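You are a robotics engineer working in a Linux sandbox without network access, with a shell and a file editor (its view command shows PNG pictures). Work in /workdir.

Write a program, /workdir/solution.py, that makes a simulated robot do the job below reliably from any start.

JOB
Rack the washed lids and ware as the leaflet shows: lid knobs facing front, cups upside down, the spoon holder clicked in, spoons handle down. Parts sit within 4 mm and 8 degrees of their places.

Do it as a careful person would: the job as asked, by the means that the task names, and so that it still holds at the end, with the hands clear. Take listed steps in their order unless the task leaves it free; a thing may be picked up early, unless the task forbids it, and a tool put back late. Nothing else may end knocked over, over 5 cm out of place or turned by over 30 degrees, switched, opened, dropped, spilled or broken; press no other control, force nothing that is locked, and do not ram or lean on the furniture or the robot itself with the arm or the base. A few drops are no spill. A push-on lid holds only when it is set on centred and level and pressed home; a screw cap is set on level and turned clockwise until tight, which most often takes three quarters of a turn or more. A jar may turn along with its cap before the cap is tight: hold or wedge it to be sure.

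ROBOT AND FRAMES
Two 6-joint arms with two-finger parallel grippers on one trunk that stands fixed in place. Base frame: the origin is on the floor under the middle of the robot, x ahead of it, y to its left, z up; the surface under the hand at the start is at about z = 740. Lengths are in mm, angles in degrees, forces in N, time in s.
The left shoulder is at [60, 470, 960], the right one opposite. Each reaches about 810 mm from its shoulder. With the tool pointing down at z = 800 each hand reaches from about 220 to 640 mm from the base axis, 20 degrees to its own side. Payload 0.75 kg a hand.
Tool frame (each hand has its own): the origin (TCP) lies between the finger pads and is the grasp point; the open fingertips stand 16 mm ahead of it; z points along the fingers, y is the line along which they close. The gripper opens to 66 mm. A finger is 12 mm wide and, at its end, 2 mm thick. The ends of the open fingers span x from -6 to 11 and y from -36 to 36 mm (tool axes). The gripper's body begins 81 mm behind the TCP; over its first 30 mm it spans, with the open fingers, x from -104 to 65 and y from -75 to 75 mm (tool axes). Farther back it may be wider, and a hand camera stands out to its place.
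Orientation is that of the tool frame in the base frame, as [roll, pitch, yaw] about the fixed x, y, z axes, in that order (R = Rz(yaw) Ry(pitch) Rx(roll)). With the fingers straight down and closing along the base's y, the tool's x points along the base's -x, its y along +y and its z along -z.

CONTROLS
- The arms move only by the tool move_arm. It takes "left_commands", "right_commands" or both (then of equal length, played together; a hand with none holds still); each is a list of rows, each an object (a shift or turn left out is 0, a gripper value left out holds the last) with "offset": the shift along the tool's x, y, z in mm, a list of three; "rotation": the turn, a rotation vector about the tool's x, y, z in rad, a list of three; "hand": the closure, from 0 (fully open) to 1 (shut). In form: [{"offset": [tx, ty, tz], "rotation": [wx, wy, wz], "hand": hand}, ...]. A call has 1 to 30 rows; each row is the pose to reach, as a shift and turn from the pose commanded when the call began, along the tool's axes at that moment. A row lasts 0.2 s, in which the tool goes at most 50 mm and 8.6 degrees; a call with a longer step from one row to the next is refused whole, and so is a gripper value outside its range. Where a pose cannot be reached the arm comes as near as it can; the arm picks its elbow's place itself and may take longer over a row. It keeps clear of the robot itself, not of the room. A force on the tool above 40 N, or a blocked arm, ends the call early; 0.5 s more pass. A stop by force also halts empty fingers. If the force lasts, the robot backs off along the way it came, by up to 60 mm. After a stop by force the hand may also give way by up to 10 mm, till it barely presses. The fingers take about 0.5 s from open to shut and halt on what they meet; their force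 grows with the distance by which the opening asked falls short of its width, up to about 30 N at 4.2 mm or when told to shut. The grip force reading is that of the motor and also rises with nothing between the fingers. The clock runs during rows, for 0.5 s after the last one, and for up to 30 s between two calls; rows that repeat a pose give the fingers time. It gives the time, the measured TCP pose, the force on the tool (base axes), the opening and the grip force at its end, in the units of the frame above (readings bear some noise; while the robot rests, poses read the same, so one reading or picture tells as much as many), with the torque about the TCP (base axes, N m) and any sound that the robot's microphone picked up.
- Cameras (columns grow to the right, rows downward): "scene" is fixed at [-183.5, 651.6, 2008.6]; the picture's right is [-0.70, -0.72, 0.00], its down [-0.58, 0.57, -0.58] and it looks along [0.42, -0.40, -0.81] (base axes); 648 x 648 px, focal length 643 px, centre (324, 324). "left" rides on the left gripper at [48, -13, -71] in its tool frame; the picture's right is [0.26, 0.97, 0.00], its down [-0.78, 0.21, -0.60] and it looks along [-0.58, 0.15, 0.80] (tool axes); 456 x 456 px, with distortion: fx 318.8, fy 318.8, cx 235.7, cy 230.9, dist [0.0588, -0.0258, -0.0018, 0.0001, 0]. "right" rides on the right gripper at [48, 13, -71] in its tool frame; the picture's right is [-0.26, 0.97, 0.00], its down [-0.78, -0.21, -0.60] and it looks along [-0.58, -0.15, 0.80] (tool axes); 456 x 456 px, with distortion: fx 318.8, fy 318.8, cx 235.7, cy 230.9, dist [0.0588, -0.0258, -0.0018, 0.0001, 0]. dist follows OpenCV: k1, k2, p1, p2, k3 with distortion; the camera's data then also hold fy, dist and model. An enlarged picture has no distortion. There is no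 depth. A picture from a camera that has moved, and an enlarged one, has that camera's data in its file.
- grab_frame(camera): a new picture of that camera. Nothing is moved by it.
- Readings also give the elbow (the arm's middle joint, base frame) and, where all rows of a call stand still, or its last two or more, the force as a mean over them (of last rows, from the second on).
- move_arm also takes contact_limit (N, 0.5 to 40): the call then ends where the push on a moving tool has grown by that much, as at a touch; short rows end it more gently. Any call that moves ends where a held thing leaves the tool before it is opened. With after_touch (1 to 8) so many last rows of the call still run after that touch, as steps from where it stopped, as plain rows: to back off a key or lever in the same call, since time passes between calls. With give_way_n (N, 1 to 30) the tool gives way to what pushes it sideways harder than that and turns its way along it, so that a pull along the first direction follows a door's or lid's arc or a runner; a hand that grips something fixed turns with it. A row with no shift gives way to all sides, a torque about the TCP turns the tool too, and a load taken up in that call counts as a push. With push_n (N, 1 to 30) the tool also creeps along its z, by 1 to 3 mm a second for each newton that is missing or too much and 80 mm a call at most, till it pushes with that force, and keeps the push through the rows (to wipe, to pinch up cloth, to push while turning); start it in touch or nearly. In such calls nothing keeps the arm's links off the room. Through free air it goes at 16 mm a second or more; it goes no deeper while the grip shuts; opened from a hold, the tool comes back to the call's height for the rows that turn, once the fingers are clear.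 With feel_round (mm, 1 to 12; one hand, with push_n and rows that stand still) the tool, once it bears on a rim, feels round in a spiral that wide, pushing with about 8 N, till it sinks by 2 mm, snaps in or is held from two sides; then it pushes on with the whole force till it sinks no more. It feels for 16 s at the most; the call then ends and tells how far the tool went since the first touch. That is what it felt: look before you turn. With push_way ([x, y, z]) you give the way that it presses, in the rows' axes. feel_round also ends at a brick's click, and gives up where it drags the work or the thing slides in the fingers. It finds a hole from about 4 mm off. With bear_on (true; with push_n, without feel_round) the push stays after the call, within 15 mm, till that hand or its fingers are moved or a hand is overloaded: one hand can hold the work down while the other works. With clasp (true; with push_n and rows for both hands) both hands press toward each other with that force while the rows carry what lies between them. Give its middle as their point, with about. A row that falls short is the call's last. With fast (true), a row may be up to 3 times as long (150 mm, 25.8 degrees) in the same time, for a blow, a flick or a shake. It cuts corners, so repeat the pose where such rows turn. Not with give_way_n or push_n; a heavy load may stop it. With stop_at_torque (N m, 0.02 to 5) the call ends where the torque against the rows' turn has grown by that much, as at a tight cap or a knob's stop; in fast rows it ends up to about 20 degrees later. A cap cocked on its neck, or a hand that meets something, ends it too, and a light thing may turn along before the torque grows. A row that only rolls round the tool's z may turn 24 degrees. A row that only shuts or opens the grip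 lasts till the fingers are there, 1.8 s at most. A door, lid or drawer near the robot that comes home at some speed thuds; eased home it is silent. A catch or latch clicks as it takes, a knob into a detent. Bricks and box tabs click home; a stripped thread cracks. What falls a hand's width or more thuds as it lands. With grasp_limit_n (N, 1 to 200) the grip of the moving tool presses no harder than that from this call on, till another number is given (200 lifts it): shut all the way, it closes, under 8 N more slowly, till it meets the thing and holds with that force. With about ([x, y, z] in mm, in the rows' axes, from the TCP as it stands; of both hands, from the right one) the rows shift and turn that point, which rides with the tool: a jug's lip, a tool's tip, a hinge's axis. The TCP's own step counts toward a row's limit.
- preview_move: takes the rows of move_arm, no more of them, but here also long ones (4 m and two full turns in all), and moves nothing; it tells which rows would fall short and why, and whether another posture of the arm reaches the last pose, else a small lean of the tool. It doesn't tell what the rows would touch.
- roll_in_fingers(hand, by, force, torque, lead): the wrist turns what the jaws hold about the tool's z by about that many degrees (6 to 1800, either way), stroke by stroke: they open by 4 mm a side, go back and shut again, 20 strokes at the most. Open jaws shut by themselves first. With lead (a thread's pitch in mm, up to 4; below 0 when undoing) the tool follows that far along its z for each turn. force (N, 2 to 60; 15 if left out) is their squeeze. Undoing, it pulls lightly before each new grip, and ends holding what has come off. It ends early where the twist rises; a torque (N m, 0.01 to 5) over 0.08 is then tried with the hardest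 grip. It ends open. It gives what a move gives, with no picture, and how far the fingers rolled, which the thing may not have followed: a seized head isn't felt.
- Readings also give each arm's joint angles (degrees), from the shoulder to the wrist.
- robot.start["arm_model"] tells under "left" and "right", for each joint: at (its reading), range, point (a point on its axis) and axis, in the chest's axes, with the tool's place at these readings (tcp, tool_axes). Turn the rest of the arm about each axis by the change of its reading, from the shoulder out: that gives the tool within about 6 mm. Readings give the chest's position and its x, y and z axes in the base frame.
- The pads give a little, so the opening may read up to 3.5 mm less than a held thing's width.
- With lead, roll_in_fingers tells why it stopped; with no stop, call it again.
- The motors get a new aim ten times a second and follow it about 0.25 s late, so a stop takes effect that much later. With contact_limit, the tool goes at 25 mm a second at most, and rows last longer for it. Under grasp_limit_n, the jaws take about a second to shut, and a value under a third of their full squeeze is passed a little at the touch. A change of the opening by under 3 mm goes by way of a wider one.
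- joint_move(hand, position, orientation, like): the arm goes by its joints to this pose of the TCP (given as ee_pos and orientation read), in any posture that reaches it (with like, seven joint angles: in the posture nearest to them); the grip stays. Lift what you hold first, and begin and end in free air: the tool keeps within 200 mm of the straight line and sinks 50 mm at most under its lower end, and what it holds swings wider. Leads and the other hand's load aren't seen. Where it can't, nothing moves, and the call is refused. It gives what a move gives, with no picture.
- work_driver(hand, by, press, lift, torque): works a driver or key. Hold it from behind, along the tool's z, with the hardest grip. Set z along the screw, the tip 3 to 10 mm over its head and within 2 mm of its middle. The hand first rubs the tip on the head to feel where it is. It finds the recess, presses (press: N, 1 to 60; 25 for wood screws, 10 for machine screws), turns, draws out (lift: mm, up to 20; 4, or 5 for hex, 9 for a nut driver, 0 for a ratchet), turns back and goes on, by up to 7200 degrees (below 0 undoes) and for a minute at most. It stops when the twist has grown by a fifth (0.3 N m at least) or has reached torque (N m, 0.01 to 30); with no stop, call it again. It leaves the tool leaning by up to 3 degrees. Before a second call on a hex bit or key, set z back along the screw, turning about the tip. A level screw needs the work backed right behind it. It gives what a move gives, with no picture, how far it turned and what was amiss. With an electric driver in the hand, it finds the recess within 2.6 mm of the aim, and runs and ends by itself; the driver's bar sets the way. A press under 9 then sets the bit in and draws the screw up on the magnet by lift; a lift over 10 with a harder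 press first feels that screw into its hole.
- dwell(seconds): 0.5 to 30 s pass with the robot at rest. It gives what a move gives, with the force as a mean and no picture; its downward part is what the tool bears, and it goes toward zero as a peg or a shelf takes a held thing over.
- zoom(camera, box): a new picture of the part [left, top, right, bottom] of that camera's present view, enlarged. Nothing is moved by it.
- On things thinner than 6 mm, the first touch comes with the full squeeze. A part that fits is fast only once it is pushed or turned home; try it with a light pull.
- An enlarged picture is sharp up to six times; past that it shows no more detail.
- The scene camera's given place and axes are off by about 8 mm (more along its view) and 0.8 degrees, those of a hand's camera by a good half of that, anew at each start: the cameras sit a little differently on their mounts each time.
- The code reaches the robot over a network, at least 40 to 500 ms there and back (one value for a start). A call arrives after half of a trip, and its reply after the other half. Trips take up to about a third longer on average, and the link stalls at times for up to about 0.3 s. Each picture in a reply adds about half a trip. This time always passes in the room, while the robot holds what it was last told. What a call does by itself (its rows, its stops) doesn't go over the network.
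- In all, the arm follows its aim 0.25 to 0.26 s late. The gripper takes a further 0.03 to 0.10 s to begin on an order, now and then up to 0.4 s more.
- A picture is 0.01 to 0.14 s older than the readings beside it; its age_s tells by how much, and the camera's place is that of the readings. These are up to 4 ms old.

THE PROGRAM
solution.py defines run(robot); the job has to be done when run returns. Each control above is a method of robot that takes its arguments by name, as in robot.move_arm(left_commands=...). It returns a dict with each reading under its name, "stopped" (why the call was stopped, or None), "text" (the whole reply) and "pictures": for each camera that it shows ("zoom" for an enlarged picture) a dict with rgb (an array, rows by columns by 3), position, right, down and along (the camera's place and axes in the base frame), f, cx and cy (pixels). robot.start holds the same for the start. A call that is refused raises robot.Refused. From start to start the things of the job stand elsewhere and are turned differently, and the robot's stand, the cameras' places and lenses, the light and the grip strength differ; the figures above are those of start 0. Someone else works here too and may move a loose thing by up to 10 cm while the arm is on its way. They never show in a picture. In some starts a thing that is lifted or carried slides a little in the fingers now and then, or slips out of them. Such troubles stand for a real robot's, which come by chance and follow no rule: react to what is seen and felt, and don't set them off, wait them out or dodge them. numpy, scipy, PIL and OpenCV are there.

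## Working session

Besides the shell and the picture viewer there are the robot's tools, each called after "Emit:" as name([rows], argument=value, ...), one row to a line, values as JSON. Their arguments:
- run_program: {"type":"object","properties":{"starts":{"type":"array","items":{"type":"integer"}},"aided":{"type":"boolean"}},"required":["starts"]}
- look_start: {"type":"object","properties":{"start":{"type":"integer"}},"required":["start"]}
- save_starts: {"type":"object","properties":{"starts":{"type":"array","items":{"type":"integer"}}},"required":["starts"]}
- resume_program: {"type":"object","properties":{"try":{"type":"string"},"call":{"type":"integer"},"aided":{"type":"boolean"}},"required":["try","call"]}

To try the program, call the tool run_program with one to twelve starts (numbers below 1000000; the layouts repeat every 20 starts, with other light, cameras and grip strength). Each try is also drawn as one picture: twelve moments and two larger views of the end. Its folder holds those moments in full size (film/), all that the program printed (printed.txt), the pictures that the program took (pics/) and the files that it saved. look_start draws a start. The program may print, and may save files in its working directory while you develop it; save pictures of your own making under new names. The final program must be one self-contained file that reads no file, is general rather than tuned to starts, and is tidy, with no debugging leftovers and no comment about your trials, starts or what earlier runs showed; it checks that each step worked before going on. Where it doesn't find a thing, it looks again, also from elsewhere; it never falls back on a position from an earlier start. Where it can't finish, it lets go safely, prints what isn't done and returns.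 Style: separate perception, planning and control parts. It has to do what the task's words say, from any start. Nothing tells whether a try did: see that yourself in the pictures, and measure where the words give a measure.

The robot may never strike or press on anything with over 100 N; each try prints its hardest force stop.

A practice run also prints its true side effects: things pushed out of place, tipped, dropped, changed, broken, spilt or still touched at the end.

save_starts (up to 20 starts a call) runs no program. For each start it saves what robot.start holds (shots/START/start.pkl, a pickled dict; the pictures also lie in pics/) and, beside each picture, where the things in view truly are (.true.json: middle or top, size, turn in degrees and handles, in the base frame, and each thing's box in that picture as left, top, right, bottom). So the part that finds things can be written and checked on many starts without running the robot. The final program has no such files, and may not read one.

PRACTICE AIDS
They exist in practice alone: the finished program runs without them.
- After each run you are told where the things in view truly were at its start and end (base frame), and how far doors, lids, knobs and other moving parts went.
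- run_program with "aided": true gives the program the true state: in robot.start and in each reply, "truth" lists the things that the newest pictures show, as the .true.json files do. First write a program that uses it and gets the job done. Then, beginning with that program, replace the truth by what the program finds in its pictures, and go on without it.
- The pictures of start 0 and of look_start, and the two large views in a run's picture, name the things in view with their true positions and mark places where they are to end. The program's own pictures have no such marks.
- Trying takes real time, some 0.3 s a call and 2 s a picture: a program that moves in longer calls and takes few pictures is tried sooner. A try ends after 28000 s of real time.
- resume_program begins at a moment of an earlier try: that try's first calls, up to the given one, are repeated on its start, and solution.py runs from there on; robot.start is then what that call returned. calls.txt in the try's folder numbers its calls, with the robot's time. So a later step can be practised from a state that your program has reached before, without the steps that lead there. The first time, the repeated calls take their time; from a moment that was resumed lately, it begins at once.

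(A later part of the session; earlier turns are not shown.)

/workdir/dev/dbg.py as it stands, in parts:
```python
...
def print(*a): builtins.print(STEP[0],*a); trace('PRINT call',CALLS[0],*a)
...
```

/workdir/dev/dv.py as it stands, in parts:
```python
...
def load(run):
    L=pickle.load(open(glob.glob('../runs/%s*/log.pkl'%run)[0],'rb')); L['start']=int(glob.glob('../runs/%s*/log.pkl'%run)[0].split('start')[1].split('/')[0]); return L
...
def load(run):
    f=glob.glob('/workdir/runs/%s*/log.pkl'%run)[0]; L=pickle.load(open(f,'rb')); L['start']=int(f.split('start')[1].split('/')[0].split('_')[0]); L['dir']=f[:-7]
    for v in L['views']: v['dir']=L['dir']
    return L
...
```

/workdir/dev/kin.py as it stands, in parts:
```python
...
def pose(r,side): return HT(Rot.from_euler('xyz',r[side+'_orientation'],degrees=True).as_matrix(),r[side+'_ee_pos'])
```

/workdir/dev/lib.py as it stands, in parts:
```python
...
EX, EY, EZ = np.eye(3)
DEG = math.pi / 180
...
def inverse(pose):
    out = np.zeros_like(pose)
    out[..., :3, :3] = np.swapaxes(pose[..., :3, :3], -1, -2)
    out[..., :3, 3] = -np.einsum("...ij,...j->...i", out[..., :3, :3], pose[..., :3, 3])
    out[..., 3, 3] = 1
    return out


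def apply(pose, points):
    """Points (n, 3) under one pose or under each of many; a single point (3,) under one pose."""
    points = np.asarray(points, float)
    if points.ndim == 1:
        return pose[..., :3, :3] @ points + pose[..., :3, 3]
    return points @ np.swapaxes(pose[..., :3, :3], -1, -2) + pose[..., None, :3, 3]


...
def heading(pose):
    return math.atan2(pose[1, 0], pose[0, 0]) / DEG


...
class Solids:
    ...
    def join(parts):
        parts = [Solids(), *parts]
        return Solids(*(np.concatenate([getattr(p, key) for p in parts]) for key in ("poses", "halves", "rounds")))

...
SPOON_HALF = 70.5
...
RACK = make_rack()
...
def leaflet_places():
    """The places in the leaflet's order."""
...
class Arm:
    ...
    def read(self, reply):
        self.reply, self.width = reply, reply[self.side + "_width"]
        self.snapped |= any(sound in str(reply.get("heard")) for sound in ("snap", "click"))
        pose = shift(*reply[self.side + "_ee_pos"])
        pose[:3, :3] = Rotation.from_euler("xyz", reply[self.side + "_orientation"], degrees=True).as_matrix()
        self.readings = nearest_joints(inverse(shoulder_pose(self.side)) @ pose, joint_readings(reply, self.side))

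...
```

Emit:
run_program(starts=[133,134,135,136,138,139,123,131,124,126,132,128], aided=true)

```text
start 133: the program ran to its end; ended at 1592 s after 1032 calls; force stops 0; side effects: none; picture: runs/030_start133/film.png
truly, at the start (base frame, mm): draining rack middle [514.0, -97.0, 786.0], turned -93.0 degrees; side plate middle [661.0, -430.0, 752.0], turned -92.0 degrees; large pot lid middle [662.0, 228.0, 771.0], turned -91.0 degrees; medium pot lid middle [474.0, 222.0, 770.0], turned -91.0 degrees; small pot lid middle [468.0, 390.0, 769.0], turned -91.0 degrees; tea tumbler middle [716.0, 376.0, 786.0], turned 157.0 degrees; tea tumbler middle [632.0, 494.0, 782.0], turned 74.0 degrees; tea tumbler middle [619.0, 386.0, 786.0], turned -96.0 degrees; chutney bowl middle [486.0, -623.0, 761.0], turned -100.0 degrees; chutney bowl middle [517.0, -537.0, 761.0], turned 118.0 degrees; dessert spoon middle [425.0, -409.0, 754.0], turned -92.0 degrees; dessert spoon middle [468.0, -410.0, 754.0], turned -92.0 degrees; dessert spoon middle [511.0, -412.0, 754.0], turned -92.0 degrees; dessert spoon middle [554.0, -413.0, 754.0], turned -92.0 degrees; spoon holder middle [659.0, -596.0, 777.0], turned -2.0 degrees; blue glass cloth middle [431.0, 578.0, 760.0], its own corners [[472.0, 516.0, 753.0], [400.0, 553.0, 741.0], [393.0, 619.0, 741.0], [487.0, 590.0, 757.0]], 21% lying open
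truly, at the end (base frame, mm): draining rack middle [514.0, -98.0, 786.0], turned -93.0 degrees; side plate middle [661.0, -430.0, 752.0], turned -92.0 degrees; large pot lid middle [662.0, 228.0, 771.0], turned -91.0 degrees; medium pot lid middle [474.0, 222.0, 770.0], turned -91.0 degrees; small pot lid middle [468.0, 390.0, 769.0], turned -91.0 degrees; tea tumbler middle [716.0, 376.0, 786.0], turned 157.0 degrees; tea tumbler middle [632.0, 494.0, 782.0], turned 74.0 degrees; tea tumbler middle [619.0, 386.0, 786.0], turned -96.0 degrees; chutney bowl middle [408.0, -146.0, 771.0], turned -101.0 degrees; chutney bowl middle [404.0, -231.0, 771.0], turned 158.0 degrees; dessert spoon middle [637.0, -145.0, 832.0], turned 23.0 degrees; dessert spoon middle [620.0, -182.0, 832.0], turned 167.0 degrees; dessert spoon middle [618.0, -221.0, 832.0], turned -168.0 degrees; dessert spoon middle [618.0, -255.0, 833.0], turned 170.0 degrees; spoon holder middle [626.0, -201.0, 787.0], turned 87.0 degrees
[13] calls 1032 t 1592 cpu 140 real 2937

start 134: the program ran to its end; ended at 1960 s after 1006 calls; force stops 0; side effects: none; picture: runs/030_start134/film.png
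truly, at the start (base frame, mm): draining rack middle [453.0, -45.0, 786.0], turned -90.0 degrees; side plate middle [586.0, -369.0, 752.0], turned -90.0 degrees; large pot lid middle [576.0, 279.0, 771.0], turned -91.0 degrees; medium pot lid middle [387.0, 273.0, 770.0], turned -91.0 degrees; small pot lid middle [381.0, 441.0, 769.0], turned -91.0 degrees; tea tumbler middle [736.0, 281.0, 782.0], turned -123.0 degrees; tea tumbler middle [556.0, 463.0, 786.0], turned -91.0 degrees; tea tumbler middle [485.0, 409.0, 786.0], turned -91.0 degrees; chutney bowl middle [432.0, -674.0, 757.0], turned 123.0 degrees; chutney bowl middle [426.0, -498.0, 761.0], turned -136.0 degrees; dessert spoon middle [350.0, -356.0, 754.0], turned -90.0 degrees; dessert spoon middle [393.0, -356.0, 754.0], turned -90.0 degrees; dessert spoon middle [436.0, -356.0, 754.0], turned -90.0 degrees; dessert spoon middle [479.0, -356.0, 754.0], turned -90.0 degrees; spoon holder middle [590.0, -535.0, 777.0], turned 0.0 degrees; red tray middle [489.0, 349.0, 745.0], turned -91.0 degrees
truly, at the end (base frame, mm): draining rack middle [453.0, -45.0, 786.0], turned -90.0 degrees; side plate middle [586.0, -369.0, 752.0], turned -90.0 degrees; large pot lid middle [576.0, 279.0, 771.0], turned -91.0 degrees; medium pot lid middle [387.0, 273.0, 770.0], turned -91.0 degrees; small pot lid middle [381.0, 441.0, 769.0], turned -91.0 degrees; tea tumbler middle [736.0, 281.0, 782.0], turned -123.0 degrees; tea tumbler middle [556.0, 463.0, 786.0], turned -91.0 degrees; tea tumbler middle [485.0, 409.0, 786.0], turned -91.0 degrees; chutney bowl middle [351.0, -183.0, 771.0], turned 164.0 degrees; chutney bowl middle [352.0, -97.0, 771.0], turned -135.0 degrees; dessert spoon middle [580.0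, -88.0, 831.0], turned -3.0 degrees; dessert spoon middle [580.0, -123.0, 831.0], turned 3.0 degrees; dessert spoon middle [565.0, -156.0, 832.0], turned 146.0 degrees; dessert spoon middle [579.0, -195.0, 832.0], turned -6.0 degrees; spoon holder middle [570.0, -142.0, 787.0], turned 90.0 degrees; blue glass cloth middle [381.0, 627.0, 760.0], its own corners [[422.0, 565.0, 753.0], [351.0, 603.0, 741.0], [343.0, 668.0, 741.0], [437.0, 640.0, 757.0]], 21% lying open
[5] Trouble: the right hand finds no grip on the spoon.
[7] Trouble: the spoon is not where it was.
[13] calls 1006 t 1960 cpu 337 real 3790

start 135: the program ran to its end; ended at 2368 s after 1005 calls; force stops 1, the hardest at 43 N; side effects: none; picture: runs/030_start135/film.png
truly, at the start (base frame, mm): draining rack middle [509.0, -199.0, 786.0], turned -87.0 degrees; side plate middle [657.0, -549.0, 752.0], turned -95.0 degrees; large pot lid middle [638.0, 117.0, 771.0], turned -90.0 degrees; medium pot lid middle [450.0, 107.0, 770.0], turned -90.0 degrees; small pot lid middle [440.0, 275.0, 769.0], turned -90.0 degrees; tea tumbler middle [696.0, 271.0, 786.0], turned -7.0 degrees; tea tumbler middle [659.0, 384.0, 782.0], turned -87.0 degrees; tea tumbler middle [545.0, 245.0, 786.0], turned -90.0 degrees; chutney bowl middle [463.0, -728.0, 761.0], turned 147.0 degrees; chutney bowl middle [340.0, -627.0, 757.0], turned -15.0 degrees; dessert spoon middle [423.0, -513.0, 754.0], turned -95.0 degrees; dessert spoon middle [466.0, -517.0, 754.0], turned -95.0 degrees; dessert spoon middle [509.0, -521.0, 754.0], turned -95.0 degrees; dessert spoon middle [552.0, -525.0, 754.0], turned -95.0 degrees; spoon holder middle [645.0, -714.0, 777.0], turned -5.0 degrees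; red tray middle [550.0, 185.0, 745.0], turned -90.0 degrees
truly, at the end (base frame, mm): draining rack middle [492.0, -200.0, 786.0], turned -89.0 degrees; side plate middle [656.0, -550.0, 752.0], turned -95.0 degrees; large pot lid middle [638.0, 117.0, 771.0], turned -90.0 degrees; medium pot lid middle [450.0, 107.0, 770.0], turned -90.0 degrees; small pot lid middle [440.0, 275.0, 769.0], turned -90.0 degrees; tea tumbler middle [696.0, 271.0, 786.0], turned -7.0 degrees; tea tumbler middle [659.0, 384.0, 782.0], turned -87.0 degrees; tea tumbler middle [545.0, 245.0, 786.0], turned -90.0 degrees; chutney bowl middle [466.0, -731.0, 761.0], turned 171.0 degrees; chutney bowl middle [416.0, -256.0, 782.0], turned 83.0 degrees; dessert spoon middle [613.0, -233.0, 831.0], turned 59.0 degrees; dessert spoon middle [631.0, -283.0, 763.0], turned -89.0 degrees; dessert spoon middle [627.0, -333.0, 776.0], turned -90.0 degrees; dessert spoon middle [671.0, -388.0, 747.0], turned 76.0 degrees; spoon holder middle [609.0, -296.0, 788.0], turned 91.0 degrees; blue glass cloth middle [431.0, 477.0, 760.0], its own corners [[472.0, 415.0, 753.0], [401.0, 453.0, 741.0], [393.0, 518.0, 741.0], [487.0, 490.0, 757.0]], 21% lying open
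[8] Trouble: the spoon is not where it was.
[8] Trouble: the spoon is not where it was.
[8] Trouble: the spoon is not where it was.
[8] Trouble: the spoon is not where it was.
[12] Trouble: the right arm was stopped: out of reach.
[12] Trouble: the left arm was stopped: out of reach.
[12] Trouble: the right arm was stopped: stopped in row 1 (right hand): the force on the tool passed its limit at 43 N (the readings are from after the stop); the commanded pose is now the measured one.
[12] Trouble: the bowl has slid in the right hand.
[12] Trouble: the bowl has slid in the right hand.
[12] Trouble: there is no way to bring the bowl to its place.
[12] Trouble: the bowl has slid in the right hand.
[13] Trouble: the bowl has slid in the right hand.
[13] Trouble: the bowl has slid in the right hand.
[13] Trouble: the bowl has slid in the right hand.
[13] Trouble: the bowl has slid in the right hand.
[13] Trouble: there is no way to bring the bowl to its place.
[13] Trouble: the bowl has slid in the right hand.
[13] calls 1005 t 2367 cpu 775 real 4686

start 136: the program ran to its end; ended at 1333 s after 972 calls; force stops 0; side effects: none; picture: runs/030_start136/film.png
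truly, at the start (base frame, mm): draining rack middle [510.0, -48.0, 786.0], turned -94.0 degrees; side plate middle [636.0, -369.0, 752.0], turned -90.0 degrees; large pot lid middle [638.0, 267.0, 771.0], turned -90.0 degrees; medium pot lid middle [450.0, 257.0, 770.0], turned -90.0 degrees; small pot lid middle [440.0, 425.0, 769.0], turned -90.0 degrees; tea tumbler middle [785.0, 391.0, 782.0], turned 107.0 degrees; tea tumbler middle [615.0, 450.0, 786.0], turned -90.0 degrees; tea tumbler middle [545.0, 395.0, 786.0], turned -90.0 degrees; chutney bowl middle [418.0, -494.0, 761.0], turned -92.0 degrees; chutney bowl middle [417.0, -634.0, 757.0], turned -48.0 degrees; dessert spoon middle [400.0, -356.0, 754.0], turned -90.0 degrees; dessert spoon middle [443.0, -356.0, 754.0], turned -90.0 degrees; dessert spoon middle [486.0, -356.0, 754.0], turned -90.0 degrees; dessert spoon middle [529.0, -356.0, 754.0], turned -90.0 degrees; spoon holder middle [640.0, -535.0, 777.0], turned 0.0 degrees; red tray middle [550.0, 335.0, 745.0], turned -90.0 degrees
truly, at the end (base frame, mm): draining rack middle [510.0, -48.0, 786.0], turned -94.0 degrees; side plate middle [636.0, -369.0, 752.0], turned -90.0 degrees; large pot lid middle [638.0, 267.0, 771.0], turned -90.0 degrees; medium pot lid middle [450.0, 257.0, 770.0], turned -90.0 degrees; small pot lid middle [440.0, 425.0, 769.0], turned -90.0 degrees; tea tumbler middle [785.0, 391.0, 782.0], turned 107.0 degrees; tea tumbler middle [615.0, 450.0, 786.0], turned -90.0 degrees; tea tumbler middle [545.0, 395.0, 786.0], turned -90.0 degrees; chutney bowl middle [398.0, -180.0, 771.0], turned -52.0 degrees; chutney bowl middle [404.0, -93.0, 771.0], turned -49.0 degrees; dessert spoon middle [634.0, -100.0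, 831.0], turned -4.0 degrees; dessert spoon middle [630.0, -135.0, 832.0], turned -1.0 degrees; dessert spoon middle [628.0, -170.0, 832.0], turned -1.0 degrees; dessert spoon middle [611.0, -207.0, 832.0], turned 171.0 degrees; spoon holder middle [620.0, -153.0, 787.0], turned 86.0 degrees; blue glass cloth middle [431.0, 628.0, 760.0], its own corners [[472.0, 566.0, 753.0], [400.0, 603.0, 741.0], [393.0, 669.0, 741.0], [487.0, 640.0, 757.0]], 21% lying open
[13] calls 972 t 1333 cpu 133 real 2698

start 138: the program ran to its end; ended at 1887 s after 928 calls; force stops 0; side effects: none; picture: runs/030_start138/film.png
truly, at the start (base frame, mm): draining rack middle [457.0, -138.0, 786.0], turned -87.0 degrees; side plate middle [596.0, -478.0, 752.0], turned -89.0 degrees; large pot lid middle [593.0, 179.0, 771.0], turned -94.0 degrees; medium pot lid middle [405.0, 183.0, 770.0], turned -94.0 degrees; small pot lid middle [407.0, 351.0, 769.0], turned -94.0 degrees; tea tumbler middle [650.0, 313.0, 786.0], turned -94.0 degrees; tea tumbler middle [584.0, 363.0, 786.0], turned -94.0 degrees; tea tumbler middle [510.0, 313.0, 786.0], turned -94.0 degrees; chutney bowl middle [273.0, -632.0, 757.0], turned -150.0 degrees; chutney bowl middle [393.0, -624.0, 761.0], turned -79.0 degrees; dessert spoon middle [360.0, -469.0, 754.0], turned -89.0 degrees; dessert spoon middle [403.0, -468.0, 754.0], turned -89.0 degrees; dessert spoon middle [446.0, -468.0, 754.0], turned -89.0 degrees; dessert spoon middle [489.0, -467.0, 754.0], turned -89.0 degrees; spoon holder middle [615.0, -658.0, 777.0], turned 154.0 degrees; red tray middle [511.0, 253.0, 745.0], turned -94.0 degrees
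truly, at the end (base frame, mm): draining rack middle [456.0, -139.0, 786.0], turned -87.0 degrees; side plate middle [596.0, -478.0, 752.0], turned -89.0 degrees; large pot lid middle [593.0, 179.0, 771.0], turned -94.0 degrees; medium pot lid middle [405.0, 183.0, 770.0], turned -94.0 degrees; small pot lid middle [407.0, 351.0, 769.0], turned -94.0 degrees; tea tumbler middle [650.0, 313.0, 786.0], turned -94.0 degrees; tea tumbler middle [584.0, 363.0, 786.0], turned -94.0 degrees; tea tumbler middle [510.0, 313.0, 786.0], turned -94.0 degrees; chutney bowl middle [357.0, -193.0, 771.0], turned -150.0 degrees; chutney bowl middle [360.0, -281.0, 771.0], turned -34.0 degrees; dessert spoon middle [569.0, -178.0, 832.0], turned -176.0 degrees; dessert spoon middle [570.0, -216.0, 832.0], turned -159.0 degrees; dessert spoon middle [586.0, -249.0, 832.0], turned 3.0 degrees; dessert spoon middle [581.0, -291.0, 832.0], turned -94.0 degrees; spoon holder middle [578.0, -231.0, 787.0], turned 93.0 degrees; blue glass cloth middle [381.0, 527.0, 760.0], its own corners [[422.0, 465.0, 753.0], [351.0, 503.0, 741.0], [343.0, 568.0, 741.0], [437.0, 540.0, 757.0]], 21% lying open
[8] Trouble: the spoon is not where it was.
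[13] calls 928 t 1887 cpu 295 real 3316

start 139: the program ran to its end; ended at 1615 s after 1058 calls; force stops 0; side effects: none; picture: runs/030_start139/film.png
truly, at the start (base frame, mm): draining rack middle [519.0, -104.0, 786.0], turned -94.0 degrees; side plate middle [655.0, -435.0, 752.0], turned -92.0 degrees; large pot lid middle [638.0, 217.0, 771.0], turned -90.0 degrees; medium pot lid middle [450.0, 207.0, 770.0], turned -90.0 degrees; small pot lid middle [440.0, 375.0, 769.0], turned -90.0 degrees; tea tumbler middle [685.0, 355.0, 786.0], turned -90.0 degrees; tea tumbler middle [574.0, 490.0, 782.0], turned 179.0 degrees; tea tumbler middle [589.0, 371.0, 786.0], turned 149.0 degrees; chutney bowl middle [522.0, -592.0, 761.0], turned -14.0 degrees; chutney bowl middle [324.0, -600.0, 757.0], turned 5.0 degrees; dessert spoon middle [419.0, -415.0, 754.0], turned -92.0 degrees; dessert spoon middle [462.0, -416.0, 754.0], turned -92.0 degrees; dessert spoon middle [505.0, -417.0, 754.0], turned -92.0 degrees; dessert spoon middle [548.0, -419.0, 754.0], turned -92.0 degrees; spoon holder middle [646.0, -581.0, 777.0], turned 4.0 degrees; red tray middle [550.0, 285.0, 745.0], turned -90.0 degrees
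truly, at the end (base frame, mm): draining rack middle [519.0, -104.0, 786.0], turned -94.0 degrees; side plate middle [655.0, -435.0, 752.0], turned -92.0 degrees; large pot lid middle [638.0, 217.0, 771.0], turned -90.0 degrees; medium pot lid middle [450.0, 207.0, 770.0], turned -90.0 degrees; small pot lid middle [440.0, 375.0, 769.0], turned -90.0 degrees; tea tumbler middle [685.0, 355.0, 786.0], turned -90.0 degrees; tea tumbler middle [574.0, 490.0, 782.0], turned 179.0 degrees; tea tumbler middle [589.0, 371.0, 786.0], turned 149.0 degrees; chutney bowl middle [407.0, -234.0, 771.0], turned 26.0 degrees; chutney bowl middle [413.0, -149.0, 771.0], turned 5.0 degrees; dessert spoon middle [641.0, -158.0, 832.0], turned -3.0 degrees; dessert spoon middle [640.0, -194.0, 831.0], turned -8.0 degrees; dessert spoon middle [506.0, -418.0, 754.0], turned -90.0 degrees; dessert spoon middle [633.0, -265.0, 832.0], turned 3.0 degrees; spoon holder middle [628.0, -211.0, 787.0], turned 86.0 degrees; blue glass cloth middle [431.0, 577.0, 760.0], its own corners [[472.0, 515.0, 753.0], [401.0, 553.0, 741.0], [393.0, 618.0, 741.0], [487.0, 590.0, 757.0]], 21% lying open
[7] Trouble: the right arm cannot reach that far.
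[7] Trouble: the right arm cannot reach that far.
[13] calls 1058 t 1615 cpu 128 real 2930

start 123: the program ran to its end; ended at 2068 s after 1324 calls; force stops 1, the hardest at 40 N; side effects: none; picture: runs/030_start123/film.png
truly, at the start (base frame, mm): draining rack middle [520.0, -50.0, 786.0], turned -90.0 degrees; side plate middle [636.0, -369.0, 752.0], turned -90.0 degrees; large pot lid middle [638.0, 267.0, 771.0], turned -90.0 degrees; medium pot lid middle [450.0, 257.0, 770.0], turned -90.0 degrees; small pot lid middle [440.0, 425.0, 769.0], turned -90.0 degrees; tea tumbler middle [685.0, 405.0, 786.0], turned -90.0 degrees; tea tumbler middle [573.0, 530.0, 782.0], turned 102.0 degrees; tea tumbler middle [545.0, 395.0, 786.0], turned -90.0 degrees; chutney bowl middle [423.0, -568.0, 761.0], turned -176.0 degrees; chutney bowl middle [671.0, -652.0, 757.0], turned -111.0 degrees; dessert spoon middle [400.0, -356.0, 754.0], turned -90.0 degrees; dessert spoon middle [443.0, -356.0, 754.0], turned -90.0 degrees; dessert spoon middle [486.0, -356.0, 754.0], turned -90.0 degrees; dessert spoon middle [529.0, -356.0, 754.0], turned -90.0 degrees; spoon holder middle [640.0, -535.0, 777.0], turned 0.0 degrees; orange tray middle [550.0, -435.0, 747.0], turned -90.0 degrees
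truly, at the end (base frame, mm): draining rack middle [512.0, -50.0, 786.0], turned -91.0 degrees; side plate middle [636.0, -369.0, 752.0], turned -90.0 degrees; large pot lid middle [638.0, 267.0, 771.0], turned -90.0 degrees; medium pot lid middle [450.0, 257.0, 770.0], turned -90.0 degrees; small pot lid middle [440.0, 425.0, 769.0], turned -90.0 degrees; tea tumbler middle [685.0, 405.0, 786.0], turned -90.0 degrees; tea tumbler middle [573.0, 530.0, 782.0], turned 102.0 degrees; tea tumbler middle [545.0, 395.0, 786.0], turned -90.0 degrees; chutney bowl middle [424.0, -567.0, 761.0], turned -147.0 degrees; chutney bowl middle [407.0, -182.0, 771.0], turned -143.0 degrees; dessert spoon middle [637.0, -93.0, 832.0], turned 29.0 degrees; dessert spoon middle [650.0, -67.0, 770.0], turned 90.0 degrees; dessert spoon middle [626.0, -162.0, 832.0], turned 105.0 degrees; dessert spoon middle [639.0, -202.0, 831.0], turned 11.0 degrees; spoon holder middle [627.0, -150.0, 788.0], turned 89.0 degrees
[5] Trouble: there is no way to bring the spoon to its place.
[7] Trouble: the spoon is not where it was.
[7] Trouble: the spoon is not where it was.
[7] Trouble: there is no way to bring the spoon to its place.
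[7] Trouble: there is no way to bring the spoon to its place.
[12] Trouble: the right arm was stopped: out of reach.
[12] Trouble: the left arm was stopped: out of reach.
[12] Trouble: the bowl has slid in the right hand.
[12] Trouble: the right arm was stopped: out of reach.
[12] Trouble: the left arm was stopped: out of reach.
[12] Trouble: the bowl has slid in the right hand.
[12] Trouble: there is no way to bring the bowl to its place.
[12] Trouble: the right arm was stopped: out of reach.
[12] Trouble: the left arm was stopped: out of reach.
[13] Trouble: the bowl has slid in the right hand.
[13] Trouble: there is no way to bring the bowl to its place.
[13] Trouble: the bowl has slid in the right hand.
[13] Trouble: the bowl has slid in the right hand.
[13] Trouble: the right arm was stopped: stopped in row 1 (right hand): the force on the tool passed its limit at 40 N (the readings are from after the stop); the commanded pose is now the measured one.
[13] Trouble: there is no way to bring the bowl to its place.
[13] calls 1324 t 2068 cpu 653 real 4375

start 131: the program ran to its end; ended at 1548 s after 932 calls; force stops 0; side effects: none; picture: runs/030_start131/film.png
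truly, at the start (base frame, mm): draining rack middle [521.0, -32.0, 786.0], turned -89.0 degrees; side plate middle [636.0, -369.0, 752.0], turned -90.0 degrees; large pot lid middle [623.0, 289.0, 771.0], turned -91.0 degrees; medium pot lid middle [434.0, 282.0, 770.0], turned -91.0 degrees; small pot lid middle [427.0, 450.0, 769.0], turned -91.0 degrees; tea tumbler middle [672.0, 426.0, 786.0], turned -91.0 degrees; tea tumbler middle [602.0, 472.0, 786.0], turned -91.0 degrees; tea tumbler middle [531.0, 418.0, 786.0], turned -91.0 degrees; chutney bowl middle [576.0, -660.0, 757.0], turned 166.0 degrees; chutney bowl middle [497.0, -475.0, 761.0], turned 95.0 degrees; dessert spoon middle [400.0, -356.0, 754.0], turned -90.0 degrees; dessert spoon middle [443.0, -356.0, 754.0], turned -90.0 degrees; dessert spoon middle [486.0, -356.0, 754.0], turned -90.0 degrees; dessert spoon middle [529.0, -356.0, 754.0], turned -90.0 degrees; spoon holder middle [657.0, -553.0, 777.0], turned -21.0 degrees; orange tray middle [550.0, -435.0, 747.0], turned -90.0 degrees
truly, at the end (base frame, mm): draining rack middle [521.0, -32.0, 786.0], turned -89.0 degrees; side plate middle [636.0, -369.0, 752.0], turned -90.0 degrees; large pot lid middle [623.0, 289.0, 771.0], turned -91.0 degrees; medium pot lid middle [434.0, 282.0, 770.0], turned -91.0 degrees; small pot lid middle [427.0, 450.0, 769.0], turned -91.0 degrees; tea tumbler middle [672.0, 426.0, 786.0], turned -91.0 degrees; tea tumbler middle [602.0, 472.0, 786.0], turned -91.0 degrees; tea tumbler middle [531.0, 418.0, 786.0], turned -91.0 degrees; chutney bowl middle [419.0, -171.0, 771.0], turned 157.0 degrees; chutney bowl middle [419.0, -85.0, 771.0], turned 94.0 degrees; dessert spoon middle [650.0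, -72.0, 831.0], turned 9.0 degrees; dessert spoon middle [650.0, -112.0, 831.0], turned -13.0 degrees; dessert spoon middle [651.0, -146.0, 831.0], turned 2.0 degrees; dessert spoon middle [650.0, -182.0, 832.0], turned -17.0 degrees; spoon holder middle [639.0, -128.0, 787.0], turned 91.0 degrees
[8] Trouble: the right hand finds no grip on the spoon.
[13] calls 932 t 1548 cpu 126 real 2818

start 124: the program ran to its end; ended at 1706 s after 1049 calls; force stops 0; side effects: none; picture: runs/030_start124/film.png
truly, at the start (base frame, mm): draining rack middle [491.0, 8.0, 786.0], turned -90.0 degrees; side plate middle [636.0, -319.0, 752.0], turned -90.0 degrees; large pot lid middle [646.0, 340.0, 771.0], turned -94.0 degrees; medium pot lid middle [458.0, 341.0, 770.0], turned -94.0 degrees; small pot lid middle [458.0, 509.0, 769.0], turned -94.0 degrees; tea tumbler middle [702.0, 474.0, 786.0], turned -94.0 degrees; tea tumbler middle [635.0, 524.0, 786.0], turned -94.0 degrees; tea tumbler middle [561.0, 473.0, 786.0], turned -94.0 degrees; chutney bowl middle [413.0, -583.0, 757.0], turned 168.0 degrees; chutney bowl middle [445.0, -430.0, 761.0], turned 77.0 degrees; dessert spoon middle [400.0, -306.0, 754.0], turned -90.0 degrees; dessert spoon middle [443.0, -306.0, 754.0], turned -90.0 degrees; dessert spoon middle [486.0, -306.0, 754.0], turned -90.0 degrees; dessert spoon middle [529.0, -306.0, 754.0], turned -90.0 degrees; spoon holder middle [640.0, -485.0, 777.0], turned 0.0 degrees; orange tray middle [550.0, -385.0, 747.0], turned -90.0 degrees
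truly, at the end (base frame, mm): draining rack middle [492.0, 9.0, 786.0], turned -90.0 degrees; side plate middle [636.0, -319.0, 752.0], turned -90.0 degrees; large pot lid middle [646.0, 340.0, 771.0], turned -94.0 degrees; medium pot lid middle [458.0, 341.0, 770.0], turned -94.0 degrees; small pot lid middle [458.0, 509.0, 769.0], turned -94.0 degrees; tea tumbler middle [702.0, 474.0, 786.0], turned -94.0 degrees; tea tumbler middle [635.0, 524.0, 786.0], turned -94.0 degrees; tea tumbler middle [561.0, 473.0, 786.0], turned -94.0 degrees; chutney bowl middle [388.0, -43.0, 771.0], turned 167.0 degrees; chutney bowl middle [388.0, -129.0, 771.0], turned 116.0 degrees; dessert spoon middle [618.0, -38.0, 831.0], turned -16.0 degrees; dessert spoon middle [601.0, -71.0, 832.0], turned -178.0 degrees; dessert spoon middle [605.0, -104.0, 833.0], turned 118.0 degrees; dessert spoon middle [609.0, -140.0, 832.0], turned -71.0 degrees; spoon holder middle [608.0, -89.0, 787.0], turned 90.0 degrees
[7] Trouble: the right hand finds no grip on the spoon.
[8] Trouble: there is no way to bring the spoon to its place.
[13] calls 1049 t 1706 cpu 289 real 3240

start 126: the program ran to its end; ended at 1845 s after 981 calls; force stops 0; side effects: none; picture: runs/030_start126/film.png
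truly, at the start (base frame, mm): draining rack middle [445.0, 40.0, 786.0], turned -90.0 degrees; side plate middle [586.0, -269.0, 752.0], turned -90.0 degrees; large pot lid middle [584.0, 376.0, 771.0], turned -90.0 degrees; medium pot lid middle [396.0, 367.0, 770.0], turned -90.0 degrees; small pot lid middle [386.0, 535.0, 769.0], turned -90.0 degrees; tea tumbler middle [617.0, 560.0, 786.0], turned -10.0 degrees; tea tumbler middle [732.0, 327.0, 782.0], turned -75.0 degrees; tea tumbler middle [503.0, 570.0, 786.0], turned -165.0 degrees; chutney bowl middle [472.0, -429.0, 761.0], turned -1.0 degrees; chutney bowl middle [486.0, -557.0, 757.0], turned -93.0 degrees; dessert spoon middle [350.0, -256.0, 754.0], turned -90.0 degrees; dessert spoon middle [393.0, -256.0, 754.0], turned -90.0 degrees; dessert spoon middle [436.0, -256.0, 754.0], turned -90.0 degrees; dessert spoon middle [479.0, -256.0, 754.0], turned -90.0 degrees; spoon holder middle [590.0, -435.0, 777.0], turned 0.0 degrees; orange tray middle [500.0, -335.0, 747.0], turned -90.0 degrees
truly, at the end (base frame, mm): draining rack middle [445.0, 40.0, 786.0], turned -90.0 degrees; side plate middle [586.0, -269.0, 752.0], turned -90.0 degrees; large pot lid middle [584.0, 376.0, 771.0], turned -90.0 degrees; medium pot lid middle [396.0, 367.0, 770.0], turned -90.0 degrees; small pot lid middle [386.0, 535.0, 769.0], turned -90.0 degrees; tea tumbler middle [617.0, 560.0, 786.0], turned -10.0 degrees; tea tumbler middle [732.0, 327.0, 782.0], turned -75.0 degrees; tea tumbler middle [503.0, 570.0, 786.0], turned -165.0 degrees; chutney bowl middle [342.0, -11.0, 771.0], turned -1.0 degrees; chutney bowl middle [342.0, -99.0, 771.0], turned -54.0 degrees; dessert spoon middle [561.0,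 3.0, 832.0], turned 92.0 degrees; dessert spoon middle [571.0, -41.0, 831.0], turned -9.0 degrees; dessert spoon middle [568.0, -77.0, 833.0], turned -3.0 degrees; dessert spoon middle [569.0, -112.0, 832.0], turned 32.0 degrees; spoon holder middle [561.0, -58.0, 787.0], turned 90.0 degrees
[5] Trouble: the fingers closed to 5 mm, which is not the spoon.
[5] Trouble: the spoon is not where it was.
[5] Trouble: the spoon is not where it was.
[13] calls 981 t 1844 cpu 204 real 3413

start 132: the program ran to its end; ended at 1662 s after 1007 calls; force stops 0; side effects: none; picture: runs/030_start132/film.png
truly, at the start (base frame, mm): draining rack middle [466.0, 37.0, 786.0], turned -91.0 degrees; side plate middle [586.0, -269.0, 752.0], turned -90.0 degrees; large pot lid middle [582.0, 385.0, 771.0], turned -89.0 degrees; medium pot lid middle [394.0, 372.0, 770.0], turned -89.0 degrees; small pot lid middle [382.0, 540.0, 769.0], turned -89.0 degrees; tea tumbler middle [628.0, 523.0, 786.0], turned -89.0 degrees; tea tumbler middle [557.0, 567.0, 786.0], turned -89.0 degrees; tea tumbler middle [762.0, 447.0, 782.0], turned -152.0 degrees; chutney bowl middle [450.0, -431.0, 761.0], turned -152.0 degrees; chutney bowl middle [660.0, -536.0, 757.0], turned 97.0 degrees; dessert spoon middle [350.0, -256.0, 754.0], turned -90.0 degrees; dessert spoon middle [393.0, -256.0, 754.0], turned -90.0 degrees; dessert spoon middle [436.0, -256.0, 754.0], turned -90.0 degrees; dessert spoon middle [479.0, -256.0, 754.0], turned -90.0 degrees; spoon holder middle [590.0, -435.0, 777.0], turned 0.0 degrees; red tray middle [493.0, 452.0, 745.0], turned -89.0 degrees
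truly, at the end (base frame, mm): draining rack middle [466.0, 37.0, 786.0], turned -91.0 degrees; side plate middle [586.0, -269.0, 752.0], turned -90.0 degrees; large pot lid middle [582.0, 385.0, 771.0], turned -89.0 degrees; medium pot lid middle [394.0, 372.0, 770.0], turned -89.0 degrees; small pot lid middle [382.0, 540.0, 769.0], turned -89.0 degrees; tea tumbler middle [628.0, 523.0, 786.0], turned -89.0 degrees; tea tumbler middle [557.0, 567.0, 786.0], turned -89.0 degrees; tea tumbler middle [762.0, 447.0, 782.0], turned -152.0 degrees; chutney bowl middle [362.0, -13.0, 771.0], turned -153.0 degrees; chutney bowl middle [362.0, -100.0, 771.0], turned 10.0 degrees; dessert spoon middle [575.0, -6.0, 832.0], turned 165.0 degrees; dessert spoon middle [591.0, -42.0, 831.0], turned 9.0 degrees; dessert spoon middle [588.0, -82.0, 832.0], turned -1.0 degrees; dessert spoon middle [574.0, -117.0, 832.0], turned -175.0 degrees; spoon holder middle [581.0, -62.0, 787.0], turned 89.0 degrees; blue glass cloth middle [381.0, 727.0, 760.0], its own corners [[422.0, 665.0, 753.0], [351.0, 703.0, 741.0], [343.0, 768.0, 741.0], [437.0, 740.0, 757.0]], 21% lying open
[6] Trouble: the right hand finds no grip on the spoon.
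[13] calls 1007 t 1662 cpu 138 real 3034

start 128: the program ran to its end; ended at 1264 s after 857 calls; force stops 0; side effects: none; picture: runs/030_start128/film.png
truly, at the start (base frame, mm): draining rack middle [524.0, 0.0, 786.0], turned -87.0 degrees; side plate middle [636.0, -319.0, 752.0], turned -90.0 degrees; large pot lid middle [637.0, 334.0, 771.0], turned -90.0 degrees; medium pot lid middle [448.0, 324.0, 770.0], turned -90.0 degrees; small pot lid middle [439.0, 492.0, 769.0], turned -90.0 degrees; tea tumbler middle [810.0, 449.0, 782.0], turned -136.0 degrees; tea tumbler middle [674.0, 488.0, 786.0], turned 48.0 degrees; tea tumbler middle [544.0, 462.0, 786.0], turned -90.0 degrees; chutney bowl middle [407.0, -433.0, 761.0], turned -82.0 degrees; chutney bowl middle [475.0, -511.0, 761.0], turned 84.0 degrees; dessert spoon middle [400.0, -306.0, 754.0], turned -90.0 degrees; dessert spoon middle [443.0, -306.0, 754.0], turned -90.0 degrees; dessert spoon middle [486.0, -306.0, 754.0], turned -90.0 degrees; dessert spoon middle [529.0, -306.0, 754.0], turned -90.0 degrees; spoon holder middle [640.0, -485.0, 777.0], turned 0.0 degrees; red tray middle [549.0, 402.0, 745.0], turned -90.0 degrees
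truly, at the end (base frame, mm): draining rack middle [524.0, 0.0, 786.0], turned -87.0 degrees; side plate middle [636.0, -319.0, 752.0], turned -90.0 degrees; large pot lid middle [637.0, 334.0, 771.0], turned -90.0 degrees; medium pot lid middle [448.0, 324.0, 770.0], turned -90.0 degrees; small pot lid middle [439.0, 492.0, 769.0], turned -90.0 degrees; tea tumbler middle [810.0, 449.0, 782.0], turned -136.0 degrees; tea tumbler middle [674.0, 488.0, 786.0], turned 48.0 degrees; tea tumbler middle [544.0, 462.0, 786.0], turned -90.0 degrees; chutney bowl middle [424.0, -57.0, 771.0], turned -79.0 degrees; chutney bowl middle [427.0, -143.0, 771.0], turned 123.0 degrees; dessert spoon middle [653.0, -39.0, 831.0], turned 1.0 degrees; dessert spoon middle [654.0, -73.0, 831.0], turned 6.0 degrees; dessert spoon middle [656.0, -109.0, 831.0], turned 9.0 degrees; dessert spoon middle [655.0, -147.0, 832.0], turned 1.0 degrees; spoon holder middle [645.0, -93.0, 787.0], turned 92.0 degrees
[13] calls 857 t 1264 cpu 131 real 2376
```

```bash
cd /workdir/dev
cat > xa.py <<'EOF'
from dv import *
E=[]
for f in sorted(glob.glob('/workdir/runs/%s_start*/exp.pkl'%sys.argv[1])):
    for e in pickle.load(open(f,'rb')): e['start']=int(f.split('start')[1][:3]); E.append(e)
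def lean(t): return None if not t else 90-t['tilt']
for e in E:
    e['W']='handle' if 5<e['width']<9 and abs(e['grip'][1,1])>.9 else 'across' if e['width']>15 else 'flat'
    e['L']=lean(e['after']); e['ok']=e['L'] is not None and e['L']<=7
print(len(E),'ok',np.mean([e['ok'] for e in E]))
for k in ('d','f','g','press','relax','W','first'):
    print(k,{v:'%d/%d'%(sum(e['ok'] for e in E if e[k]==v),sum(e[k]==v for e in E)) for v in sorted({e[k] for e in E})})
for W in ('handle','across','flat'):
  for d in (1,-1):
    S=[e for e in E if e['W']==W and e['d']==d]; print(W,d,'%d/%d'%(sum(e['ok'] for e in S),len(S)),end=' ')
    for k in ('f','g','press','relax'):
        print(k,{v:'%d/%d'%(sum(e['ok'] for e in S if e[k]==v),sum(e[k]==v for e in S)) for v in sorted({e[k] for e in S})},end=' ')
    print()
print('widths flat',[round(e['width'],1) for e in E if e['W']=='flat'])
print('none after',[(e['start'],e['place'],e['call'],e['W']) for e in E if e['L'] is None])
EOF
python3 xa.py 030
```

```text
185 ok 0.7513513513513513
d {-1: '55/63', 1: '84/122'}
f {0.5: '42/61', 2: '50/64', 3.5: '47/60'}
g {-1.5: '55/75', 0: '43/54', 1: '41/56'}
press {0: '41/56', 2.5: '47/64', 5: '51/65'}
relax {0: '68/94', 1: '71/91'}
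W {'across': '49/67', 'flat': '28/30', 'handle': '62/88'}
first {False: '107/132', True: '32/53'}
handle 1 39/61 f {0.5: '10/22', 2: '10/16', 3.5: '19/23'} g {-1.5: '12/21', 0: '15/23', 1: '12/17'} press {0: '12/19', 2.5: '10/18', 5: '17/24'} relax {0: '20/33', 1: '19/28'} 
handle -1 23/27 f {0.5: '9/10', 2: '9/11', 3.5: '5/6'} g {-1.5: '11/11', 0: '7/8', 1: '5/8'} press {0: '6/7', 2.5: '8/10', 5: '9/10'} relax {0: '9/10', 1: '14/17'} 
across 1 28/42 f {0.5: '5/10', 2: '13/18', 3.5: '10/14'} g {-1.5: '9/18', 0: '11/13', 1: '8/11'} press {0: '8/13', 2.5: '9/15', 5: '11/14'} relax {0: '14/23', 1: '14/19'} 
across -1 21/25 f {0.5: '9/9', 2: '9/10', 3.5: '3/6'} g {-1.5: '9/10', 0: '4/4', 1: '8/11'} press {0: '7/9', 2.5: '8/8', 5: '6/8'} relax {0: '11/14', 1: '10/11'} 
flat 1 17/19 f {0.5: '3/4', 2: '6/6', 3.5: '8/9'} g {-1.5: '6/7', 0: '5/5', 1: '6/7'} press {0: '5/5', 2.5: '7/8', 5: '5/6'} relax {0: '10/10', 1: '7/9'} 
flat -1 11/11 f {0.5: '6/6', 2: '3/3', 3.5: '2/2'} g {-1.5: '8/8', 0: '1/1', 1: '2/2'} press {0: '3/3', 2.5: '5/5', 5: '3/3'} relax {0: '4/4', 1: '7/7'} 
widths flat [5.1, 5.0, 5.0, 5.0, 5.0, 5.2, 5.0, 5.0, 5.2, 5.0, 5.0, 5.2, 5.0, 5.0, 5.0, 5.0, 5.0, 5.0, 5.0, 5.0, 5.2, 5.2, 5.2, 5.2, 5.2, 5.2, 5.1, 5.3, 5.3, 5.1]
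none after [(123, 'tube 2', 416, 'handle'), (135, 'tube 3', 367, 'handle')]
```

```bash
cd /workdir/dev; cat > xb.py <<'EOF'
exec(open('xa.py').read().split("print(len(E)")[0])
PL={p.name:p for p in leaflet_places()}
def true_foot(e,t):
    if not t: return None
    R=e['R']; c=apply(inverse(R),np.array(t['centre'])-[0,0,740]); az=math.radians(t['yaw']-heading(R)); l=math.radians(90-t['tilt'])
    ax=np.array([math.sin(l)*math.cos(az),math.sin(l)*math.sin(az),math.cos(l)]); pl=PL[e['place']].pose[:3,3]
    return (c-70.5*ax-pl+[0,0,70.5]),ax[:2]/DEG
for e in E:
    pl=PL[e['place']]; h=e['held']; hf=apply(h,-SPOON_HALF*EX)-apply(pl.pose,-SPOON_HALF*EX)
    e['hf']=hf; e['hl']=h[:2,0]/DEG; e['b']=true_foot(e,e['before']); e['o']=true_foot(e,e['opened']); e['a']=true_foot(e,e['after'])
f=lambda v:'('+' '.join('%4.1f'%x for x in v)+')'
if __name__=='__main__':
  for e in E:
    if not e['ok'] and e['b'] and e['a'] and e['o']:
        print(e['start'],e['place'][-1],e['W'][0],'F' if e['first'] else 't','d%+d f%.1f g%+.1f p%.0f r%d'%(e['d'],e['f'],e['g'],e['press'],e['relax']),'held',f(e['hf']),f(e['hl']),'true',f(e['b'][0]),f(e['b'][1]),'open',f(e['o'][1]),'end',f(e['a'][1]))
  D=np.array([np.r_[e['b'][0]-e['hf'],e['b'][1]-e['hl']] for e in E if e['b']]); print('true-held median',np.median(D,0),'mad',1.48*np.median(abs(D-np.median(D,0)),0))
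  for first in (0,1):
    D=np.array([np.r_[e['b'][0]-e['hf'],e['b'][1]-e['hl']] for e in E if e['b'] and e['first']==first]); print(first,'true-held median',np.median(D,0),'mad',1.48*np.median(abs(D-np.median(D,0)),0))
EOF
python3 xb.py 030
```

```text
123 1 a F d+1 f0.5 g-1.5 p0 r0 held ( 0.4  0.6  1.0) ( 6.7 -0.1) true (-2.5  1.5  2.8) ( 9.9 -0.4) open (10.9 -1.2) end (10.9 -1.2)
123 4 a F d-1 f3.5 g+1.0 p0 r0 held (-4.7 -0.6  0.4) (-0.9  0.5) true (-3.1  0.2  3.9) ( 3.9  0.7) open ( 6.3  3.1) end (10.4  3.5)
124 1 h t d+1 f0.5 g+0.0 p5 r0 held ( 0.2 -0.1 -1.3) ( 5.0 -0.3) true ( 0.6  3.5  1.1) ( 5.6 -2.2) open (11.6 -2.6) end (11.6 -2.6)
126 1 f t d+1 f3.5 g-1.5 p5 r1 held ( 3.3  0.6 -0.5) ( 3.2  0.2) true (-3.2  2.5  1.2) ( 7.0  0.1) open ( 9.9  0.2) end (10.8 -1.9)
126 2 h F d+1 f2.0 g-1.5 p0 r1 held ( 1.9 -0.2  0.8) ( 5.1 -0.1) true (-0.1 -0.2  2.2) ( 7.0 -0.1) open (14.8  0.1) end (14.8  0.1)
126 2 a t d+1 f2.0 g+1.0 p2 r1 held ( 2.1 -2.2 -0.3) ( 2.6  0.6) true (-2.4  2.4  2.0) ( 4.8 -1.4) open ( 7.8 -1.5) end ( 7.9 -1.2)
126 3 f t d+1 f0.5 g+1.0 p2 r1 held ( 1.2  0.1  2.6) ( 3.9  0.1) true ( 0.6 -2.2  2.0) ( 4.9  0.7) open ( 7.9  1.1) end ( 7.9  1.1)
128 1 h F d+1 f2.0 g-1.5 p5 r1 held ( 1.8 -0.0 -1.7) ( 5.2  0.4) true (-2.4  2.5  1.2) ( 7.0 -0.5) open (10.9 -0.7) end (10.9 -0.7)
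128 1 h t d+1 f3.5 g+0.0 p0 r0 held ( 2.9  1.1  2.1) ( 2.0 -0.2) true ( 2.2  0.8  2.9) ( 4.0  0.1) open (11.9  0.4) end (11.9  0.4)
128 1 h t d+1 f0.5 g+1.0 p5 r0 held ( 1.3 -0.9 -0.4) ( 4.0  0.2) true (-2.7 -0.8  1.4) ( 8.0  0.6) open (10.9  0.0) end (10.9  0.0)
128 2 a F d+1 f2.0 g-1.5 p0 r1 held ( 1.9  0.9  0.4) ( 5.0 -3.2) true ( 0.4  1.7  3.2) ( 6.2 -3.2) open (11.5 -3.1) end (11.5 -3.3)
128 3 h F d+1 f2.0 g-1.5 p5 r1 held ( 1.7  0.1  1.0) ( 5.3 -3.1) true (-0.6  1.0  1.4) ( 7.2 -3.5) open (13.5 -3.1) end (13.5 -3.1)
128 4 h t d-1 f3.5 g+0.0 p2 r1 held (-3.4 -0.5  0.4) (-2.3 -0.1) true (-6.7 -0.6  0.7) ( 1.9  0.8) open (10.9 -0.4) end (10.9 -0.4)
131 1 a t d+1 f2.0 g-1.5 p0 r1 held ( 3.3  0.1  0.1) ( 4.7 -0.0) true ( 0.0  2.5  1.2) ( 7.0  0.0) open (10.9  0.8) end (10.9  0.8)
131 1 h t d+1 f0.5 g+0.0 p0 r0 held (-0.2 -0.7  1.1) ( 5.3  0.0) true ( 1.3  3.6  1.1) ( 5.9 -0.9) open ( 8.9 -0.7) end ( 8.9 -0.7)
131 2 h t d+1 f0.5 g-1.5 p5 r0 held ( 1.1 -0.1  1.4) ( 6.4  0.0) true ( 1.4  3.4  1.4) ( 7.9 -0.8) open ( 7.9 -0.7) end ( 7.9 -0.7)
131 2 h t d+1 f0.5 g-1.5 p0 r1 held ( 0.8  1.3  1.4) ( 6.3 -0.5) true ( 0.4  4.6  2.4) ( 7.9 -0.9) open ( 7.9 -1.2) end ( 7.9 -1.2)
131 3 h F d+1 f0.5 g+0.0 p2 r0 held ( 0.7  0.7  1.3) ( 5.0 -3.2) true ( 2.1  3.0  2.1) ( 5.2 -2.9) open ( 8.8 -1.8) end ( 8.8 -1.8)
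131 3 h t d+1 f0.5 g+0.0 p5 r1 held ( 1.1 -0.4  0.4) ( 4.9 -0.0) true ( 0.5  4.4  1.1) ( 5.8 -1.5) open ( 8.1 -3.8) end ( 8.1 -3.8)
131 3 h t d+1 f0.5 g-1.5 p2 r1 held ( 0.4 -0.6  0.4) ( 6.6 -0.1) true ( 2.1  2.2  1.2) ( 7.0 -0.6) open (11.9  0.3) end (10.9  0.4)
132 1 h F d+1 f3.5 g+1.0 p2 r0 held ( 3.7 -0.0  0.9) ( 1.0  0.2) true ( 2.0  2.2  2.8) ( 2.9 -0.8) open (12.9  0.6) end (12.9  0.6)
132 2 h F d-1 f2.0 g+1.0 p2 r1 held (-2.1  0.4  0.5) (-3.0 -0.1) true (-7.6 -0.0  1.8) ( 2.8  1.0) open (10.7 -2.2) end (10.7 -2.2)
133 1 h t d+1 f0.5 g-1.5 p5 r0 held ( 1.4  0.2  0.5) ( 6.3  0.0) true ( 1.4  1.4  1.4) ( 8.0  0.2) open ( 8.0  0.3) end ( 8.0  0.3)
134 1 h F d+1 f2.0 g+0.0 p2 r0 held ( 2.0 -0.2  0.6) ( 3.5 -0.0) true (-0.3  3.0  1.1) ( 5.7 -1.8) open (11.8 -1.8) end (11.8 -1.8)
134 1 a t d+1 f0.5 g-1.5 p2 r0 held ( 0.3  0.2  0.1) ( 6.7 -0.3) true (-0.1  2.2  1.4) ( 8.0 -0.4) open ( 9.0 -0.3) end ( 9.0 -0.3)
134 1 h F d+1 f2.0 g+1.0 p0 r0 held ( 2.5  0.2  1.9) ( 2.3  0.0) true ( 0.9  3.7  1.0) ( 4.7 -1.6) open (10.8 -1.5) end (10.8 -1.5)
134 2 h t d+1 f0.5 g+0.0 p2 r1 held ( 0.9  0.2  0.3) ( 4.9 -0.1) true (-0.2  1.9  1.2) ( 6.9 -0.9) open (10.9 -1.3) end (10.9 -1.3)
134 2 h t d+1 f0.5 g-1.5 p0 r0 held ( 0.3 -0.1  1.4) ( 6.4  0.3) true (-0.7  1.5  1.6) ( 9.0  0.2) open ( 9.9  0.2) end ( 9.9  0.2)
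134 3 a F d+1 f2.0 g+0.0 p0 r0 held ( 1.9  0.9 -0.4) ( 3.5 -2.9) true ( 1.7  1.2  2.0) ( 4.2 -2.8) open (11.8 -1.8) end (11.7 -2.0)
135 1 h t d-1 f2.0 g+1.0 p5 r1 held (-0.5 -2.7 -0.4) (-2.7  0.1) true (-23.4 -1.8  1.2) (11.9  0.9) open ( 3.0  5.2) end ( 7.4  9.3)
135 2 a F d-1 f2.0 g-1.5 p0 r1 held (-0.1 -0.8 -1.0) (-5.4 -3.0) true ( 8.2 -5.6 -1.0) ( 4.4  2.4) open ( 7.5  4.9) end (-1.6 -7.8)
135 4 a F d-1 f3.5 g+1.0 p5 r0 held (-2.0 -3.4 -4.9) ( 1.0 -2.8) true (13.7 82.1  5.4) (-0.6 -56.7) open (-2.6 -56.7) end (-2.6 -56.7)
136 1 a F d+1 f0.5 g-1.5 p2 r1 held ( 0.3  0.0 -0.2) ( 6.6 -0.2) true (-1.9  0.9  0.6) ( 9.0 -0.1) open (11.9 -0.3) end (11.9 -0.3)
136 4 h F d+1 f3.5 g+0.0 p0 r0 held ( 3.9 -0.0  2.7) ( 1.9 -0.0) true ( 1.8  2.0  3.9) ( 4.0 -0.5) open (12.9  0.8) end (12.9  0.8)
138 1 h F d+1 f3.5 g+1.0 p2 r0 held ( 3.4  0.1 -0.2) ( 1.2 -0.2) true ( 4.7  4.8  0.8) ( 2.5 -1.7) open ( 7.4 -3.0) end ( 7.4 -3.0)
138 1 a t d+1 f3.5 g+1.0 p5 r0 held ( 3.8 -0.4  0.0) ( 0.9  0.4) true ( 2.1  3.8  0.8) ( 3.0 -0.0) open (10.9  0.9) end (10.9  0.9)
138 2 a t d+1 f3.5 g-1.5 p0 r0 held ( 2.9 -1.7 -0.0) ( 3.7  0.2) true ( 3.1  2.2  2.1) ( 6.0  0.3) open (12.9 -0.2) end (12.9 -0.2)
138 3 a F d+1 f2.0 g+0.0 p5 r0 held ( 3.6 -0.2 -0.4) ( 2.9 -3.5) true ( 1.6  3.2  1.1) ( 5.2 -2.9) open (11.8 -1.9) end (11.8 -1.9)
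138 3 a t d+1 f3.5 g-1.5 p2 r0 held ( 3.9 -0.1  0.7) ( 3.5 -0.1) true ( 1.6  4.0  1.2) ( 7.0 -0.4) open (10.9  0.2) end (10.9  0.2)
139 1 a F d-1 f3.5 g+1.0 p5 r0 held (-3.1  0.3  0.9) (-1.1 -0.0) true (-3.7 -2.1  0.7) ( 1.0  0.3) open (10.9  0.1) end (10.9  0.1)
139 2 h t d+1 f0.5 g-1.5 p2 r1 held ( 0.7 -0.3  0.7) ( 6.6 -0.1) true (-0.7 -2.8  1.4) ( 8.0  0.5) open (12.9 -0.3) end (12.9 -0.3)
139 4 a t d+1 f3.5 g+1.0 p2 r0 held ( 4.4  0.4  0.9) ( 0.8 -0.0) true (-3.1 -1.2  0.7) ( 2.0  0.4) open (10.9  0.1) end (10.9  0.1)
139 4 a t d+1 f0.5 g-1.5 p5 r1 held ( 1.3 -1.1 -0.8) ( 6.5  0.6) true (-7.9 -1.4  0.8) ( 9.9 -0.1) open (11.9  0.7) end (11.9  0.7)
139 4 a t d+1 f0.5 g-1.5 p2 r0 held ( 1.4 -0.2  0.9) ( 6.5  0.0) true (-4.4 -3.1  1.4) ( 8.0  0.5) open ( 7.9  0.8) end ( 7.9  0.8)
true-held median [-0.6   1.12  0.63  1.53  0.04] mad [4.1  1.56 0.92 2.54 0.7 ]
0 true-held median [-0.69  1.21  0.47  1.57 -0.  ] mad [4.71 1.57 0.81 2.87 0.68]
1 true-held median [-0.47  0.91  1.34  1.32  0.16] mad [2.92 1.9  0.84 1.59 0.84]
```

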